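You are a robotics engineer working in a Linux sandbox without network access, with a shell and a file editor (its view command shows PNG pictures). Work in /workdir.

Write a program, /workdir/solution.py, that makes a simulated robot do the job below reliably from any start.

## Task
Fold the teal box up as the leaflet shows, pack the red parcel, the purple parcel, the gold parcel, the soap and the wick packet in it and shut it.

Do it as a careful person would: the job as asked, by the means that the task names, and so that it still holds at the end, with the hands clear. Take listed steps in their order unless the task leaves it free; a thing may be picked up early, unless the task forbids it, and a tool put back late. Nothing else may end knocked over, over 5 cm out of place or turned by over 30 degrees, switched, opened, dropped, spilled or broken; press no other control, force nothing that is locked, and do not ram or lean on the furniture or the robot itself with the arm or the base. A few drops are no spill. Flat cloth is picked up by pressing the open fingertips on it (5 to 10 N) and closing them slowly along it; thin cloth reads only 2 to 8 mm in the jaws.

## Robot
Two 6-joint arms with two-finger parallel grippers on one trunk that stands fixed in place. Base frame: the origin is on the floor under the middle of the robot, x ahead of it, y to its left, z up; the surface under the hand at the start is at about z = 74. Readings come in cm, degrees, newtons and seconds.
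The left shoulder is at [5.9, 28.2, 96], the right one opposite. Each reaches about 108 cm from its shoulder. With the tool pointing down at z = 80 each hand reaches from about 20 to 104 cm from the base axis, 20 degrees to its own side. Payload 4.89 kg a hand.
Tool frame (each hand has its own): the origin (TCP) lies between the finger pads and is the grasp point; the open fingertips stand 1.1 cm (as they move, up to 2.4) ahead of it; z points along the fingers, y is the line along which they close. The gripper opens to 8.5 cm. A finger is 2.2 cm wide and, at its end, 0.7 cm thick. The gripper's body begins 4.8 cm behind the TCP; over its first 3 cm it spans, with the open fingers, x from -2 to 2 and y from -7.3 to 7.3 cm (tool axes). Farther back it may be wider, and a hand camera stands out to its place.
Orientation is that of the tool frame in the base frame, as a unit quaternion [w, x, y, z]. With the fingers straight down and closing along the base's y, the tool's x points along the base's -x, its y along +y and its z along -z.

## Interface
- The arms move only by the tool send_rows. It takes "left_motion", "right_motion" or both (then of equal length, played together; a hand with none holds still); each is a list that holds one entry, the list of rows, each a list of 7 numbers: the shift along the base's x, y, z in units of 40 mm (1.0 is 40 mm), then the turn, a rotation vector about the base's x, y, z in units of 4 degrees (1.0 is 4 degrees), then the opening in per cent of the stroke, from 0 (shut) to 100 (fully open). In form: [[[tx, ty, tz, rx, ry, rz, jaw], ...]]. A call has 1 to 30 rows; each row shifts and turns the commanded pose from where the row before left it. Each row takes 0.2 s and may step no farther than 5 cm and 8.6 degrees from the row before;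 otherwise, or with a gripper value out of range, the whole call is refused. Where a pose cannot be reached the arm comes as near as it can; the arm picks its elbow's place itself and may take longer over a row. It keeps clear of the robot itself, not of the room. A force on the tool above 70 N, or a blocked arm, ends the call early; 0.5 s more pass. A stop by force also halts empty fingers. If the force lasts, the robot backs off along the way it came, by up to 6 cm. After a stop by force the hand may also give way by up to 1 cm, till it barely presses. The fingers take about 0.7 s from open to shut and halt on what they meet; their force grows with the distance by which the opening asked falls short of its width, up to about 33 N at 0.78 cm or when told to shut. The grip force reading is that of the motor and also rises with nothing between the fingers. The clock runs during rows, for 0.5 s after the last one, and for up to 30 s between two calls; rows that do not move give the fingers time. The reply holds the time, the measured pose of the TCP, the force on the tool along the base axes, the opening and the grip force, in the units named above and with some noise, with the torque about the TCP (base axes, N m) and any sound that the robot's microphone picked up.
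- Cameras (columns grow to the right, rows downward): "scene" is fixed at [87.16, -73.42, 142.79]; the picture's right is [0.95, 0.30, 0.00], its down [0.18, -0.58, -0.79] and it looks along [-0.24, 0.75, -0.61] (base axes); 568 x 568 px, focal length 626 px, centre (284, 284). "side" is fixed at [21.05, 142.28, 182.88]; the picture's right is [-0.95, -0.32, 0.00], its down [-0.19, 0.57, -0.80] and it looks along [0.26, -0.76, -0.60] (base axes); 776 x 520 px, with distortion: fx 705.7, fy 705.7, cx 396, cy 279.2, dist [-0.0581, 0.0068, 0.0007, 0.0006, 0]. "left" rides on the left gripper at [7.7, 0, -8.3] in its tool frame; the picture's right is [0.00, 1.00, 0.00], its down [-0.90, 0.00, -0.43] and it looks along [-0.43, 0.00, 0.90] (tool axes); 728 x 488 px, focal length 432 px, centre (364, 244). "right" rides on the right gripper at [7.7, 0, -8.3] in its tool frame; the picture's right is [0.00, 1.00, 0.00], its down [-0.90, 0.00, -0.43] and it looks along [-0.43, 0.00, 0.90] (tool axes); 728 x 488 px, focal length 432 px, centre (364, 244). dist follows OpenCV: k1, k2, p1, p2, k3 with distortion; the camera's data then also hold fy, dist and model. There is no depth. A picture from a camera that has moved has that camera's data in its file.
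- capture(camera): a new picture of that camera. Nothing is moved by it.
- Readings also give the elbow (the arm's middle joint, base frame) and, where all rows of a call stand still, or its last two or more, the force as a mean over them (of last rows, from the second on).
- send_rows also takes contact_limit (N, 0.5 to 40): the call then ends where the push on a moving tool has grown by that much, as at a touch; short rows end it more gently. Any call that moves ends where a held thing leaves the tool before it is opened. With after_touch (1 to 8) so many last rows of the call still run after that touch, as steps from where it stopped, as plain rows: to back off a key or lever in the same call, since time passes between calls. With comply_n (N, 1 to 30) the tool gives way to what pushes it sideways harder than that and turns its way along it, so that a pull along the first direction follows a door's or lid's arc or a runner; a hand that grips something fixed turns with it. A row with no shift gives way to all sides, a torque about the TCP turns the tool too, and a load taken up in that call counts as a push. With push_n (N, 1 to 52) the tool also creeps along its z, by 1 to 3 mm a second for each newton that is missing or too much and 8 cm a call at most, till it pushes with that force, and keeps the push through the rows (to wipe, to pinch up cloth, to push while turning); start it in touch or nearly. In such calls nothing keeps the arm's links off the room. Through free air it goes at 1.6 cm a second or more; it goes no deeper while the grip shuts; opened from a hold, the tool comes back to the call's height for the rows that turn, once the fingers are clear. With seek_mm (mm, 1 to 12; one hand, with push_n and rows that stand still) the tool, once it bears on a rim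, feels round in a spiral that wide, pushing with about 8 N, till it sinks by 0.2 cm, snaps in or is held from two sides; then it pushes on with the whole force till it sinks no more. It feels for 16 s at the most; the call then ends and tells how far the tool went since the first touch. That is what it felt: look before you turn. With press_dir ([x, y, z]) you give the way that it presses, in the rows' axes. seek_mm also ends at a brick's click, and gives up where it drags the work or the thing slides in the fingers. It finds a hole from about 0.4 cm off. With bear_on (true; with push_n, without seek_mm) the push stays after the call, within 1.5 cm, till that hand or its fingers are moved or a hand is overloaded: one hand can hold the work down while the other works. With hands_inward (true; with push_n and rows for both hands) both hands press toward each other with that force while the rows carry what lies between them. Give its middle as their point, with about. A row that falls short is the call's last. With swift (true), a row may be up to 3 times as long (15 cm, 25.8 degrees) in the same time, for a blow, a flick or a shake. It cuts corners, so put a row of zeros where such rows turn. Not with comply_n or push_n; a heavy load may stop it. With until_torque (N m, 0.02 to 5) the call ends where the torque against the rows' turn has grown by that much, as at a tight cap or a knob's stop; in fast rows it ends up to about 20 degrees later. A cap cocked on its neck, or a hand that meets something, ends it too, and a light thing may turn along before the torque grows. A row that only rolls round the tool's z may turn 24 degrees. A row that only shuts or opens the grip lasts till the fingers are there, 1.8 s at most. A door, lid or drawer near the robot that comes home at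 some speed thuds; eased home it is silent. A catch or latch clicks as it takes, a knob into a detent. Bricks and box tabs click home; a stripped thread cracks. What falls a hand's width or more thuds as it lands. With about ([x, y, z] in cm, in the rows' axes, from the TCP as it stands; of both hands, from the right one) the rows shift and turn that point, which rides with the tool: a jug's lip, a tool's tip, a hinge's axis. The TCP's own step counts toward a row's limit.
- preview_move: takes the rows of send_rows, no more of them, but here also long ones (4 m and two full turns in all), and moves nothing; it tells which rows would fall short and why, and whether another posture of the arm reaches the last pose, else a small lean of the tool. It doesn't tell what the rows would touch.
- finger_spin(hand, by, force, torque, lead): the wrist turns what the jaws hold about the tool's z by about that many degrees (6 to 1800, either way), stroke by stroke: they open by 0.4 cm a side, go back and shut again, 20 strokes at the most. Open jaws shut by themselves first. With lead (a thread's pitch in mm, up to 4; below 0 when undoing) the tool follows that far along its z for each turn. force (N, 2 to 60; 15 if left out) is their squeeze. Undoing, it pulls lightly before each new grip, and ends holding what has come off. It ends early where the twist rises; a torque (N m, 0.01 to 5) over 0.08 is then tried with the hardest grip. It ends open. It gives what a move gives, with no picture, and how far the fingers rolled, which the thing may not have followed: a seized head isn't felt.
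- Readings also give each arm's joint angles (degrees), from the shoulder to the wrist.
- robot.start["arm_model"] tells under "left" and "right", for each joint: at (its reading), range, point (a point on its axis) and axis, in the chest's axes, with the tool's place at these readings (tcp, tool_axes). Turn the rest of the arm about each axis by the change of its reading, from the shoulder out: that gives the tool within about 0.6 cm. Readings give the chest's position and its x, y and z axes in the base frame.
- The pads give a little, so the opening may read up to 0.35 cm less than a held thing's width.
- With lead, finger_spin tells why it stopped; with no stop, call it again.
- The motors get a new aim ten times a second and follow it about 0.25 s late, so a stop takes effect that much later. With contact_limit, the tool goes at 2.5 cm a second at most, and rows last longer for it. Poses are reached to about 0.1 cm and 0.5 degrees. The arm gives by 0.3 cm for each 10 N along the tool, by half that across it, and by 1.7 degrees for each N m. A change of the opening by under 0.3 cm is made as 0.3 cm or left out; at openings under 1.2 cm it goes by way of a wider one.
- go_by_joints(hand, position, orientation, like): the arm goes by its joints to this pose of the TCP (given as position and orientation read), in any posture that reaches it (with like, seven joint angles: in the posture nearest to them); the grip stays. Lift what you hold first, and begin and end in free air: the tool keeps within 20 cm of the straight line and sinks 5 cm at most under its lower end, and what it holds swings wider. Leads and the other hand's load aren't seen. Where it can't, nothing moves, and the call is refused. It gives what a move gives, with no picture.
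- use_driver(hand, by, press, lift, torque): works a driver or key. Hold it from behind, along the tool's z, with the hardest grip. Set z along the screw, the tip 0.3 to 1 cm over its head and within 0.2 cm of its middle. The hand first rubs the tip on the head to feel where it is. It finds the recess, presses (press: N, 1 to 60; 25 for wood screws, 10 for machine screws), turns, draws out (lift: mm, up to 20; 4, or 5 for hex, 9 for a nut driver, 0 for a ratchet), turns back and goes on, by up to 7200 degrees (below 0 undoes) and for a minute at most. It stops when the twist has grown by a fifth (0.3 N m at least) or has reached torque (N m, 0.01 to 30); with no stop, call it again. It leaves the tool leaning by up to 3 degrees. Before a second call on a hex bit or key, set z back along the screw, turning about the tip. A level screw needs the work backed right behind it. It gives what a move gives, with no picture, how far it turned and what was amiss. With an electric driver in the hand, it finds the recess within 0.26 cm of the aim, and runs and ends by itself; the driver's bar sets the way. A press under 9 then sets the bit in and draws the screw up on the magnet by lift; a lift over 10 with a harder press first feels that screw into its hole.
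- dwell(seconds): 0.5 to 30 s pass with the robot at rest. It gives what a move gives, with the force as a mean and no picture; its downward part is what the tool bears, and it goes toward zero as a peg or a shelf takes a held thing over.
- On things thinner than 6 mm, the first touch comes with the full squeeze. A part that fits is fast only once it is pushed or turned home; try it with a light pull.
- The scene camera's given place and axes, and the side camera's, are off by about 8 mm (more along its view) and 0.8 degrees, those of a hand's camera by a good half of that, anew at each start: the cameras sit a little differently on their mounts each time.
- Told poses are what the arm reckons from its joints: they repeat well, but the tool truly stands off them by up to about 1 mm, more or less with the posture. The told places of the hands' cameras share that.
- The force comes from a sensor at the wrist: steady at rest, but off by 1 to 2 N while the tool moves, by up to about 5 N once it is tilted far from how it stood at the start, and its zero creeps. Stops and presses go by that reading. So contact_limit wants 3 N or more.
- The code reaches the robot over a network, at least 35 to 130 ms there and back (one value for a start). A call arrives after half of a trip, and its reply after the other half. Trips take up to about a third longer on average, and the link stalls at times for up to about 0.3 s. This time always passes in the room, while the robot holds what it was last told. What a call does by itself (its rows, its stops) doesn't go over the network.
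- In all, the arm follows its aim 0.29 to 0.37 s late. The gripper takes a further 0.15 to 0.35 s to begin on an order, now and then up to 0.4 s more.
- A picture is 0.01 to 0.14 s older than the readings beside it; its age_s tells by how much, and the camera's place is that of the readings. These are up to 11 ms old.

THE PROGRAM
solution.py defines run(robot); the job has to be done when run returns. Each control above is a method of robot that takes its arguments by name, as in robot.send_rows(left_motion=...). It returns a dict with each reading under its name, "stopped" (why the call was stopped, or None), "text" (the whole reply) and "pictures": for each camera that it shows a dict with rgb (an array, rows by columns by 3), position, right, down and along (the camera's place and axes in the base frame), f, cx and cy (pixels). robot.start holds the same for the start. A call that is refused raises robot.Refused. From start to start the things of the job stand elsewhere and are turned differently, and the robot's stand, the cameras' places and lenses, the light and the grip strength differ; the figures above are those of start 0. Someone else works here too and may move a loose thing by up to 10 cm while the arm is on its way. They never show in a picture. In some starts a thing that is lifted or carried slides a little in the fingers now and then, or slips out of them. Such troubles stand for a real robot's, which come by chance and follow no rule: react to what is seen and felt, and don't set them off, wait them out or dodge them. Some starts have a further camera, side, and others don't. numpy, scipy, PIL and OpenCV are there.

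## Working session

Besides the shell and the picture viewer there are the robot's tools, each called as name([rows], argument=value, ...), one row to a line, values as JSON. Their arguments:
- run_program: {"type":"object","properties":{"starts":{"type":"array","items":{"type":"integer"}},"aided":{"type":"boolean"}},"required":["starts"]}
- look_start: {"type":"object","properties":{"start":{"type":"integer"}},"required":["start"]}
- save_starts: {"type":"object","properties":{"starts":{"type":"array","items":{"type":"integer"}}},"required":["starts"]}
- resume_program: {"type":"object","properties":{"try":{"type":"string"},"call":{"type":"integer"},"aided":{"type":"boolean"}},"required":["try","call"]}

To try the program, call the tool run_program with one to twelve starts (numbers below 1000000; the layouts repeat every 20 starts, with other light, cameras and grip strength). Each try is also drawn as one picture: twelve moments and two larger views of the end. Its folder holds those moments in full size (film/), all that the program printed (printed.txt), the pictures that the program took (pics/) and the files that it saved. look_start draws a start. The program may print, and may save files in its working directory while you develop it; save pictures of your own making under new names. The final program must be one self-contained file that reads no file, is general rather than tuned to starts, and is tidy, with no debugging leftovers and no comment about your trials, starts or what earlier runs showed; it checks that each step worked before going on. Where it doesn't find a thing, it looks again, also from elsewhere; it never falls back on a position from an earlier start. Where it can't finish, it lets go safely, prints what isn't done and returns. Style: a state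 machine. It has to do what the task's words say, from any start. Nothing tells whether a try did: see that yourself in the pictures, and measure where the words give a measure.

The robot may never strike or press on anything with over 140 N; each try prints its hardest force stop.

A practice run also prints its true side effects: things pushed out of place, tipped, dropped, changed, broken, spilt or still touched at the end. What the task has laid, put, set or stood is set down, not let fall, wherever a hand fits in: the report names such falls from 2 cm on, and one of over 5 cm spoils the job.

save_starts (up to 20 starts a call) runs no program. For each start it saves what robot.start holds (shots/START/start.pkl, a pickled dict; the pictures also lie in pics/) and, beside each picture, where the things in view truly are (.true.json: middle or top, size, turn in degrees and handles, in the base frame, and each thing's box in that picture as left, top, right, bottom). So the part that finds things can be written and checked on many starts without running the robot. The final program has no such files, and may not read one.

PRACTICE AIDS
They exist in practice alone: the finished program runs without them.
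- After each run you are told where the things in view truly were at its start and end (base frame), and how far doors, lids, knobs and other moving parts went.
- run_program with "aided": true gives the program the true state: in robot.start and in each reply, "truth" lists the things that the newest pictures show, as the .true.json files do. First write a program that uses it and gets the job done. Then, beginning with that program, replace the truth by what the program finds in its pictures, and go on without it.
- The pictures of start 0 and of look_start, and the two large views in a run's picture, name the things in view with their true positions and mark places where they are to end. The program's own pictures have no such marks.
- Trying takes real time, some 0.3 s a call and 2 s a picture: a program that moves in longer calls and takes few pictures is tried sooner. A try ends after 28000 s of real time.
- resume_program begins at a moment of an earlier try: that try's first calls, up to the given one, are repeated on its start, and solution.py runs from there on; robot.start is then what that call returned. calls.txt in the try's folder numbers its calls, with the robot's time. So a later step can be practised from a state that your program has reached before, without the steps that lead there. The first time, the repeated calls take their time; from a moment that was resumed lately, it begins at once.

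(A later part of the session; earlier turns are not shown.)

```bash
cd /workdir && sed -n 1040,1545p solution.py
```

```text
        self.take(hand, item, middle - Z * 0.3, turn, grip, guard=7)
        tipping = across == HEIGHT
        righted = rot(np.cross(face, Z), math.degrees(math.acos(face[2])) - 40 * tipping) @ turn
        lifted = self.arms.aim(hand, Z * 6)
        self.arms.travel({hand: [lifted, (lifted[0], righted, grip)]})
        self.check_grip(hand, item)
        if not self.set_down(hand, item, place + Z * (1.2 if tipping else 0.3), righted):
            raise Trouble('the %s does not come down flat' % item.name)
        self.open_fingers(hand)

    def open_fingers(self, hand):
        """Let go of what rests on something, and draw back clear of it."""
        position, turn, opening = self.arms.aim(hand)
        self.arms.move(hand, (position, turn, min(STROKE, opening + 1.0)), wait=0.6)
        self.arms.travel({hand: [self.arms.aim(hand, -5 * turn[:, 2])]})


# ---------------------------------------------------------------------- the job

LEFT_PRESS, RIGHT_PRESS, LID_PRESS = down(0, 35, -90), down(90, 15, 90), down(0, 35, 90)
SEATING, TUCKING = down(0, 20, -90), down(0, 35, 0)

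# Where a hand's camera looks from: a first place and turn, and a second in case that fails.
FRONT_VIEW = RIGHT, [(0, -19, 28, down(90)), (-6, -24, 44, down(70))]
SIDE_VIEW = RIGHT, [(-29, -8, 28, TUCKING), (-26, -22, 34, down(35, 30, 35))]
BACK_VIEW = LEFT, [(0, 23, 28, down(-90)), (-6, 30, 44, down(-70))]
LID_VIEW = LEFT, [(0, 42, 30, down(-90)), (-6, 46, 46, down(-70))]
WALL_TOP = vec(0, -9.9, 5.3)
WALLS = 'far side', 'near side', 'front', 'back'


def mirrored(*lines):
    return [((sign * u0, v0), (sign * u1, v1)) for (u0, v0), (u1, v1) in lines for sign in (1, -1)]


# What each half of the job needs: poses within reach, lines free for the fingers (some only
# once the items are packed), and spots over the table.
FRONT_STAGE = {
    'reach': [(RIGHT, (19, -3.5, 4), down()), (RIGHT, (17.5, -13, 4), down()),
              (LEFT, (0, 1, 0), LEFT_PRESS), (LEFT, (-3.5, -9, 6), SEATING)],
    'room': [*mirrored(((18.8, -6), (18.8, -1)), ((17, -12), (17, -14))), ((0, -22.2), (5, -22.2))],
    'late room': [],
    'support': [(0, 1), (-3.5, -10)]}
BACK_STAGE = {
    'reach': [(LEFT, (17.5, 13, 4), down()), (LEFT, (17.7, 26, 4), down()), (LEFT, (0, 40, 4), down(-90)),
              (LEFT, (-7, -2, 6), down()), (LEFT, (10.5, -1, 14), STRADDLING),
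              (RIGHT, (0, 24, 0), LID_PRESS), (RIGHT, (7, -2, 6), down()), (RIGHT, (4.5, 6, 6), down()),
              (RIGHT, (-17, -3, 14), TUCKING)],
    'room': [*mirrored(((17, 12), (17, 14)), ((13.5, -10), (13.5, 10)), ((0, -12.5), (12, -12.5))),
             ((-2.5, 40.2), (2.5, 40.2))],
    'late room': mirrored(((18.2, 22), (18.2, 28))),
    'support': [(0, 24), (-7, -4), (-7, 6)]}


class Job(Hands):
    """The states of the job: each does one step, checks it, and names the next."""

    def __init__(self, robot):
        super().__init__(robot)
        self.waiting, self.room, self.seen, self.shaken = list(self.items), None, None, False

    # Looking

    def look(self, view, *folds, earlier=()):
        """Find the box anew and measure those folds."""
        hand, cameras = view
        known, pictures = dict(self.box.values), list(earlier)
        for *camera, turn in cameras:
            with contextlib.suppress(OutOfReach):
                self.fly({hand: raised(self.view(hand, vec(*camera), turn), self.box.surface())})
            self.seen = self.picture(hand)
            pictures.append(self.seen)
            for moved, doubted in ((False, folds), (True, folds), (False, WALLS + folds)):
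                self.box.values = dict(known)
                if moved:
                    self.box.search(pictures, 14, 36)
                for name in doubted:
                    self.box.scan(pictures, name)
                if self.box.fit(pictures, folds) > 0.6:
                    self.arms.frame = self.box.frame()
                    self.check_holds()
                    return [self.box.values[name] for name in folds]
        self.box.values = known
        raise Trouble('the box does not look as it should')

    def spot_item(self, item, pictures, misfit, level=0, within=math.inf):
        """Take the item's place from its best sighting and give that, if it is good enough."""
        twins = [other.place for other in self.items
                 if other is not item and other.colours == item.colours and other.place is not None]
        sightings = [sighting for picture in pictures for sighting in item.sightings(picture, level)
                     if sighting.misfit < misfit and all(math.dist(sighting.place, twin) > 3.5 for twin in twins)
                     and (item.place is None or math.dist(sighting.place, item.place) < within)]
        best = min(sightings, key=lambda sighting: sighting.misfit, default=None)
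        if best:
            item.place, item.yaw = best.place, best.yaw
        return best

    def pictures_from(self, left, right):
        """Both hands' pictures, from as near to these camera places and turns as the arms get."""
        with contextlib.suppress(OutOfReach):
            self.fly({LEFT: self.view(LEFT, *left), RIGHT: self.view(RIGHT, *right)})
        return [self.picture(hand) for hand in HANDS]

    def look_round(self, items, pictures):
        """Look over the table, from one place after another, till all these items are found."""
        missing = [item for item in items if not self.spot_item(item, pictures, 0.2)]
        for u, v, yaw in ((-8, 14, 0), (-8, 38, 60), (8, 46, 90), (16, 22, 30), (0, 30, -30), (-24, 22, -30)):
            if missing:
                pictures += self.pictures_from((vec(u, 10 + v, 45), down(-yaw, 15, 180 - yaw)),
                                               (vec(u, 2 - v, 45), down(yaw, 15, 180 + yaw)))
                missing = [item for item in missing if not self.spot_item(item, pictures[-2:], 0.2)]
        for item in missing:
            if not self.spot_item(item, pictures, 0.45):
                raise Trouble('the %s is not to be seen' % item.name)

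    def take_hold(self, hand, spot, turn, stages):
        """Hold the box down at that spot, after sliding it to where the coming stages have reach and room."""
        if self.holds(hand, spot):
            return
        if self.shaken:
            self.look_round(self.waiting, [])
            self.shaken = False
        looking = {LEFT: FRONT_VIEW, RIGHT: BACK_VIEW}[hand]
        self.park(hand)
        self.look(looking)
        for least_gain in (0.3, 1.0, 1.0):
            shift = self.room.best_shift(self.box, self.waiting, stages, least_gain)
            if np.linalg.norm(shift) < 1.2:
                break
            self.drag(hand, vec(0, 5, CARD), {LEFT: LEFT_PRESS, RIGHT: RIGHT_PRESS}[hand],
                      self.arms.frame.axes.T @ shift, 10)
            self.box.values.update(x=self.box.values['x'] + shift[0], y=self.box.values['y'] + shift[1])
            self.arms.frame = self.box.frame()
            self.look(looking)
        self.hold(hand, spot, turn)

    def fold_ears(self, view, end, top, least):
        """Turn in both ears of one end, till they are seen to rest at the least angle."""
        for attempt in range(4):
            self.look(view)
            ears = {side: '%s %s ear' % (side, end) for side in SIDES}
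            angles = {side: self.box.ear_angle(self.seen, ear) for side, ear in ears.items()}
            if min(angles.values()) >= least:
                return
            for side, ear in ears.items():
                if angles[side] < least:
                    self.fold_ear(view[0], SIDES[side], {'front': -1, 'back': 1}[end], top + 3 * attempt)
                    self.box.values[ear] = 90
        raise Trouble('a %s ear does not stay in' % end)

    # States

    def survey(self):
        """Find the blank, the items and the free table, and learn from the blank how the cameras sit."""
        mounts = list(self.mounts.values())
        self.arms.frame = Frame((0, 0, TABLE), 0)
        pictures = self.pictures_from(*((vec(55, y, 50), down(0, 15, 180)) for y in (22, -22)))
        self.box = Box(68, 0)
        self.box.search(pictures, 36, 60)
        self.box.fit(pictures, (), mounts)
        self.arms.frame = self.box.frame()
        pictures += self.pictures_from((vec(-2, 48, 45), down(-90, 15, 90)), (vec(-2, -36, 45), down(90, 15, -90)))
        pictures += self.pictures_from((vec(-16, 30, 30), down()), (vec(-16, -12, 30), down()))
        if self.box.fit(pictures, (), mounts) < 0.8:
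            raise Trouble('the flat box is not to be seen')
        self.arms.frame = self.box.frame()
        self.look_round(self.items, pictures)
        self.room = Room(pictures, self.box, self.items)
        return self.fold_sides

    def hold_front_stage(self):
        self.take_hold(LEFT, vec(0, 1, CARD), LEFT_PRESS, (FRONT_STAGE, BACK_STAGE))

    def fold_sides(self):
        """Both sides must stand by themselves, or the front wall would miss their ears."""
        self.hold_front_stage()
        for _ in range(4):
            angles = dict(zip(SIDES, self.look(FRONT_VIEW, 'far side', 'near side')))
            low = [side for side in SIDES if angles[side] < 79]
            if not low:
                return self.fold_front_ears
            for side in low:
                top = 162 if angles[side] > 60 else 157
                self.fold_short(RIGHT, side + ' side', -3.5, down(), Y, top, 11, 2.95, 0.9)
                self.box.values.update({side + ' side': 87, side + ' front ear': -17, side + ' back ear': -17})
        raise Trouble('a side does not stay up')

    def fold_front_ears(self):
        self.hold_front_stage()
        self.fold_ears(FRONT_VIEW, 'front', 155, 77)
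        return self.raise_front_wall

    def raise_front_wall(self):
        """Stand the front wall up against the ears, and bend the inner wall in over them."""
        arms = self.arms
        self.hold_front_stage()
        now, = self.look(FRONT_VIEW, 'front')
        if now > 70:
            return self.seat_front_wall
        self.raise_long(RIGHT, vec(2.5, FRONT_HINGE, 0), -Y, FRONT_LENGTH, now, down(90), 1.0)
        turn = down(90, 5, 90)
        upright = [at(vec(3, FRONT_HINGE - 10.2 * c - 1.2, 10.2 * s - 1), turn)
                   for c, s in map(cos_sin, (60, 70, 80, 90, 95))]
        arms.move(RIGHT, *upright, step=0.8, wait=0.4)
        arms.move(RIGHT, *(on_inner_wall(3, slope, np.interp(slope, [-10, 65], [3.1, 4.0]), turn)
                           for slope in (70, 60, 45, 30, 15, 0, -10)), step=0.5, wait=0.4)
        if arms.force(RIGHT)[2] < 5:
            raise Trouble('the front wall has not come up')
        return self.roll_inner_wall

    def roll_inner_wall(self):
        """The left hand takes the inner wall over and pushes it home, while the right one backs the front wall."""
        arms = self.arms
        self.holding[LEFT] = None
        arms.travel({LEFT: [arms.aim(LEFT, vec(0, 1, 5)), at((-3.5, -1, 10), LEFT_PRESS),
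                            on_inner_wall(-3.5, 0, 3.0, LEFT_PRESS, 2)]}, step=2)
        arms.move(LEFT, on_inner_wall(-3.5, -18, 3.0, LEFT_PRESS), step=0.5, wait=0.4)

        def backing(u, radius, gap):
            return on_panel('front', u, radius, {'front': 90}, down(90, 10, 90), gap)

        arms.travel({RIGHT: [arms.aim(RIGHT, vec(0, -0.5, 2.5)), backing(3, 8, 2), backing(-3.5, 3.3, 2)]}, step=1.5)
        arms.move(RIGHT, backing(-3.5, 3.3, 0), step=0.5, wait=0.4)
        arms.move(LEFT, *(on_inner_wall(-3.5, slope, radius, LEFT_PRESS) for slope, radius in
                          ((-30, 3.5), (-45, 3.9), (-55, 4.2), (-65, 4.3))), step=0.4, wait=0.4)
        arms.clicks = 0
        for v, z, give in ((3.0, 0.85, 0), (2.0, 1.15, 0.6), (1.0, 1.45, 1.0), (0.35, 1.45, 1.3)):
            arms.go({LEFT: [at((-3.5, FRONT_HINGE + v, z), LEFT_PRESS)], RIGHT: [backing(-3.5, 3.3, -give)]},
                    step=0.2, wait=0.4)
        arms.travel({LEFT: [on_inner_wall(-3.5, -90, 3.0, LEFT_PRESS, 3)], RIGHT: [backing(-3.5, 3.3, 3)]}, step=0.4)
        return self.seat_front_wall

    def seat_front_wall(self):
        """If the wall stands by itself, press on its top till both tabs have clicked into the floor."""
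        self.box.values.update(front=90, top=90, inner=90)
        if self.look(FRONT_VIEW, 'front')[0] < 70:
            raise Trouble('the front wall does not stand')
        self.fly({LEFT: at((-3.5, FRONT_HINGE + 1, 7), SEATING), RIGHT: at((-4, -26, 18), down(90))})
        self.arms.move(LEFT, at((-3.5, FRONT_HINGE + 1, 4.1), SEATING), step=0.3, wait=2)
        self.arms.travel({LEFT: [at((-3.5, FRONT_HINGE + 1, 8), SEATING)]}, step=2)
        if self.arms.clicks < 2:
            raise Trouble('the tabs have not clicked home')
        self.box.values['front'] = 90
        return self.fold_back_ears

    def hold_back_stage(self):
        self.take_hold(RIGHT, vec(0, -3, CARD), RIGHT_PRESS, (BACK_STAGE,))

    def fold_back_ears(self):
        self.hold_back_stage()
        self.fold_ears(BACK_VIEW, 'back', 165, 90)
        return self.raise_back_wall

    def swing_back_wall(self, wait):
        """Stand the back wall up by the lid, and ease it back to where it stays by itself."""
        self.box.values['lid'] = 0
        now, = self.look(LID_VIEW, 'back')
        length = LID_LENGTH + PANELS['flap'].length * (self.box.values['flap'] < 45)
        self.raise_long(LEFT, PANELS['back'].point(0, 0), Y, length, now, down(-90), 1.5)
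        path = [on_panel('lid', 0, length - inset, lid_folds(back, 12), down(-90, lean, -90))
                for back, inset, lean in ((50, 6.8, 25), (70, 8, 15), (85, 9, 10), (90, 9, 10))]
        self.arms.move(LEFT, *path, step=1.2, wait=wait)
        low = on_panel('lid', 0, length - 5.5, lid_folds(28, 5), down(-90, 25, -90), 1)
        self.arms.travel({LEFT: [*path[::-1], low, shifted(low, vec(0, 5, 4))]}, step=1.5)
        self.box.values['back'] = 36
        if self.look(LID_VIEW, 'back')[0] < 22:
            raise Trouble('the back wall has not come up')

    def raise_back_wall(self):
        self.hold_back_stage()
        self.swing_back_wall(1)
        return self.lay_lid_open

    def lay_lid_open(self):
        """The back wall sags till the lid is shut; laid flat, the lid is out of the way of the packing."""
        self.hold_back_stage()
        self.press(LEFT, vec(0, 25, CARD), down(0, 10, 90), 8, guard=12)
        self.arms.move(LEFT, self.arms.aim(LEFT), wait=5)
        self.box.values['back'] = 0
        self.arms.travel({LEFT: [self.arms.aim(LEFT, Z * 12)]}, step=2)
        if self.look(LID_VIEW, 'back')[0] > 15:
            raise Trouble('the lid does not stay open')
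        return self.pack

    def pack(self):
        """Put the next item in its slot.  After a mishap, the ones packed before it are looked at again."""
        item = self.waiting[0]
        hand = self.close_in(item)
        if not self.in_slot(item):
            rest, self.waiting = self.waiting, [item, *(other for other in self.items if other is not item)]
            self.carry(hand, item)
            self.waiting = rest
        self.waiting.pop(0)
        return self.check_packing

    def check_packing(self):
        """See that the box still stands round what has been packed."""
        self.park(LEFT)
        self.look(FRONT_VIEW)
        astray = [item for item in self.items if item not in self.waiting and not self.in_slot(item)]
        if astray:
            self.waiting += astray
            raise Trouble('the box has moved during the packing')
        if not self.waiting:
            return self.fold_lid_edges
        return self.set_right if self.shaken else self.pack

    def set_right(self):
        """After a mishap, see from all sides whether the item leans on something or lies on its side."""
        item, sightings, frame = self.waiting[0], [], self.arms.frame
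        hand = self.hand_for(item)
        for shift in ((-7, 0, 8), (0, 8, 0), (0, -8, 0), (-7, 0, 0)):
            self.fly({hand: self.hover(hand, self.item_top(item) + shift, down(), 24, STROKE)})
            sightings += filter(None, [self.spot_item(item, [self.picture(hand)], 0.8, within=14)])
        if len(sightings) > 1:
            middle, axes = item.lie(sightings)
            looks_flat = np.median([sighting.misfit for sighting in sightings]) < 0.1 or axes[2, HEIGHT] > 0.97
            if not looks_flat or middle[2] > TABLE + item.size[2] / 2 + 2:
                self.lay_flat(hand, item, frame.from_base(middle), frame.axes.T @ axes, vec(0, 23, CARD))
        self.shaken = False
        return self.pack

    def hand_for(self, item):
        """The hand on the item's side; the other one makes way."""
        hand = LEFT if self.item_top(item)[1] > 12 else RIGHT
        self.park(OTHER[hand])
        return hand

    def grip_turn(self, item):
        return down(wrap(item.yaw - self.arms.frame.yaw + 90 * (item.across == LENGTH), 180))

    def item_top(self, item):
        return self.arms.frame.from_base(item.place) + Z * item.size[2]

    def in_slot(self, item):
        off = np.linalg.norm((self.item_top(item) - item.slot)[:2])
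        return item.laid and off < 0.8 and abs(self.grip_turn(item)[0, 0]) < 0.15

    def close_in(self, item):
        """Bring a hand over the item and name it.  It looks at each stage, since the item may have been moved."""
        hand, distance = self.hand_for(item), 16
        for _ in range(10):
            top, turn = self.item_top(item), self.grip_turn(item)
            self.fly({hand: self.hover(hand, top + 7 * turn[:, 0] * (distance > 16), turn, distance, item.grip + 2)})
            if not self.spot_item(item, [self.picture(hand)], 0.3, within=14):
                if distance > 16:
                    self.look_round([item], [])
                    hand = self.hand_for(item)
                distance = {4: 16, 16: 30, 30: 4}[distance]
            elif self.in_slot(item) or distance == 4 and np.linalg.norm(self.item_top(item) - top) < 1.0:
                return hand
            else:
                distance = 4 if distance <= 16 else 16
        raise Trouble('the %s is not found at rest' % item.name)

    def carry(self, hand, item):
        """Take the item, set it down in its slot and see that it lies there."""
        arms, turn, origin = self.arms, self.grip_turn(item), self.arms.frame.from_base(item.place)
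        self.take(hand, item, self.item_top(item) - Z * GRIP_DEPTH, turn, item.grip, guard=2.6)
        placing = down(-90 if turn[1, 0] > 0 else 90)
        if not self.set_down(hand, item, item.slot, placing):
            self.set_down(hand, item, origin, turn)
            raise Trouble('something lies in the slot of the %s' % item.name)
        item.laid = True
        self.open_fingers(hand)
        self.fly({hand: self.hover(hand, item.slot, placing, 20, arms.openings[hand])})
        if not (self.spot_item(item, [self.picture(hand)], 0.3, CARD, within=5) and self.in_slot(item)):
            raise Trouble('the %s does not lie in its slot' % item.name)

    def fold_lid_edges(self):
        """Fold wings and flap.  The near wing is left springy: its rub on the side wall keeps the lid shut."""
        self.park(LEFT)
        self.look(FRONT_VIEW)
        self.hold(RIGHT, vec(0, 24, CARD), LID_PRESS, guard=7)
        self.box.values.update(back=0, lid=0)
        creases = {'far wing': (26, down(), -Y, 172, 6, 101, 90), 'near wing': (26, down(), -Y, 90, 0.4, 41, 28),
                   'flap': (0, down(-90), X, 175, 8, 103, 96)}
        for _ in range(4):
            angles = dict(zip(creases, self.look(LID_VIEW, *creases)))
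            low = [name for name in creases if angles[name] < creases[name][-1]]
            if not low:
                return self.bring_lid_up
            for name in low:
                spot, turn, along, top, wait, rest, _ = creases[name]
                self.fold_short(LEFT, name, spot, turn, along, top, wait, 2.6, 0.8)
                self.box.values[name] = rest
        raise Trouble('the flap or a wing does not keep its crease')

    def hold_front_wall(self):
        if not self.holds(RIGHT, WALL_TOP):
            self.look(FRONT_VIEW)
            self.hold(RIGHT, WALL_TOP, down(90, 8, 90), 12)

    def bring_lid_up(self):
        self.park(LEFT)
        self.hold_front_wall()
        self.swing_back_wall(3)
        return self.swing_lid

    def swing_lid(self):
        """The left hand takes the lid by its far edge, past the upright."""
        self.hold_front_wall()
        turn = straddle_turn(28)
        behind = straddling(25, 0, 18, 13.2, turn, 1.5)
        self.fly({LEFT: shifted(behind, vec(0, 4, 4))})
        self.arms.move(LEFT, behind, *(straddling(back, lid, radius, 13.2, turn) for back, lid, radius in (
            (35, 0, 17), (50, 8, 16.5), (70, 12, 16), (85, 15, 14.5), (90, 20, 14), (90, 28, 14))), step=1.2)
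        self.arms.move(LEFT, straddling(90, 28, 14, 11.98, turn), step=0.5, wait=5)
        self.box.values.update(back=90, lid=28)
        self.look(FRONT_VIEW)
        if abs(sum(self.look(SIDE_VIEW, 'back', 'lid', earlier=[self.seen])) - 118) > 10:
            raise Trouble('the lid has not come along')
        return self.tuck_wing

    def tuck_wing(self):
        """The right hand bends the springy wing in while the left one lowers the lid till the wing is inside."""
        arms = self.arms
        clear_of_left_elbow = down(0, 35, np.clip(arms.frame.origin[1] - 2 * arms.frame.yaw - 4, 0, 35))

        def on_wing(lid, wing, push=0):
            return on_panel('near wing', 29.5, 3.0, lid_folds(90, lid, wing), clear_of_left_elbow, -push)

        def goes_freely(lid, push):
            arms.go({LEFT: [straddling(90, lid, 13.5, 11.98, straddle_turn(lid))], RIGHT: [on_wing(lid, 108, push)]},
                    step=0.5, wait=0.4)
            return arms.force(LEFT)[2] < 10

        arms.move(LEFT, straddling(90, 28, 14, 11.98, straddle_turn(28)), step=0.5)
        arms.travel({RIGHT: [shifted(on_wing(28, 10), vec(-3.5, 0, 1)), on_wing(28, 10)]}, step=3)
        free = arms.force(RIGHT)
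        arms.move(RIGHT, *(on_wing(28, wing) for wing in (25, 40, 55, 70, 85, 95, 108)), step=0.5, wait=0.4)
        if (free - arms.force(RIGHT))[0] < 1.5:
            raise Trouble('the fingers missed the wing')
        if not any(all(goes_freely(lid, push) for lid in (36, 44, 51, 57)) for push in (0.4, 0.8, 1.1)):
            raise Trouble('the wing does not go in')
        arms.travel({RIGHT: [arms.aim(RIGHT, vec(-3, 0, 0)), at((-18, -20, 20), down())]}, step=2)
        arms.move(LEFT, straddling(90, 58, 13.5, 13, straddle_turn(57)), straddling(90, 60, 14, 12.5, SHUTTING),
                  on_lid(5, 63), on_lid(0, 65), step=0.7)
        return self.press_lid

    def press_lid(self):
        if self.arms.move(LEFT, *(on_lid(0, lid) for lid in (70, 80, 85, 92)), step=0.5, wait=5, contact_limit=40):
            raise Trouble('something is in the way of the lid')
        self.arms.travel({LEFT: [on_lid(0, 90, 3)]}, step=0.5)
        return self.check_lid

    def check_lid(self):
        """The left hand rises high before it leaves, in case the lid comes up after it."""
        self.arms.travel({LEFT: [self.arms.aim(LEFT, Z * (31 - self.arms.position(LEFT)[2]))]}, step=2)
        self.box.values.update({'back': 90, 'lid': 90, 'near wing': 90})
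        self.park(LEFT)
        self.look(FRONT_VIEW, 'lid', 'near wing')
        lid, wing = self.look(SIDE_VIEW, 'lid', 'near wing', earlier=[self.seen])
        if self.box.values['back'] + lid < 177 or wing < 80:
            raise Trouble('the lid does not stay shut')
        self.park(RIGHT)
        return None

    def return_to_lid(self):
        """A lid that is still low has its wing inside, and can be pressed again."""
        if self.box.values['lid'] < 50:
            raise Trouble('the lid has sprung open')
        self.park(RIGHT)
        self.fly({LEFT: on_lid(0, 50)})
        return self.press_lid

    # After a trouble

    def let_go(self):
        """Set down whatever is held and draw both hands back; one that holds the box down goes last."""
        arms, self.shaken = self.arms, True
        for hand in sorted(HANDS, key=lambda hand: self.holding[hand] is not None):
            self.holding[hand] = None
            arms.settle(hand)
            with contextlib.suppress(Trouble, self.robot.Refused):
                if arms.grips(hand):
                    arms.move(hand, arms.aim(hand, -Z * arms.position(hand)[2]), contact_limit=4)
                    self.open_fingers(hand)
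                back = arms.aim(hand, -3 * arms.aim(hand)[1][:, 2])
                arms.travel({hand: [back, shifted(back, Z * 6)]}, step=1.5)
            arms.settle(hand)

    def way_back_in(self, state):
        """The state that takes stock after a trouble in the given one."""
        groups = {self.raise_front_wall: (self.roll_inner_wall, self.seat_front_wall),
                  self.check_packing: (self.pack, self.set_right),
                  self.bring_lid_up: (self.swing_lid, self.tuck_wing),
                  self.check_lid: (self.press_lid,),
                  self.return_to_lid: (self.check_lid,)}
        return next((entry for entry, group in groups.items() if state in group), state)


def run(robot):
    job = Job(robot)
    state, failures = job.survey, collections.Counter()
    while state:
        try:
            state = state()
        except (Trouble, robot.Refused) as trouble:
            job.let_go()
            step = state, *job.waiting[:1]
            failures[step] += 1
            if failures[step] == TRIES:
                print('Not done: the steps from "%s" on, since %s.' % (state.__name__.replace('_', ' '), trouble))
                return
            state = job.way_back_in(state)
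```

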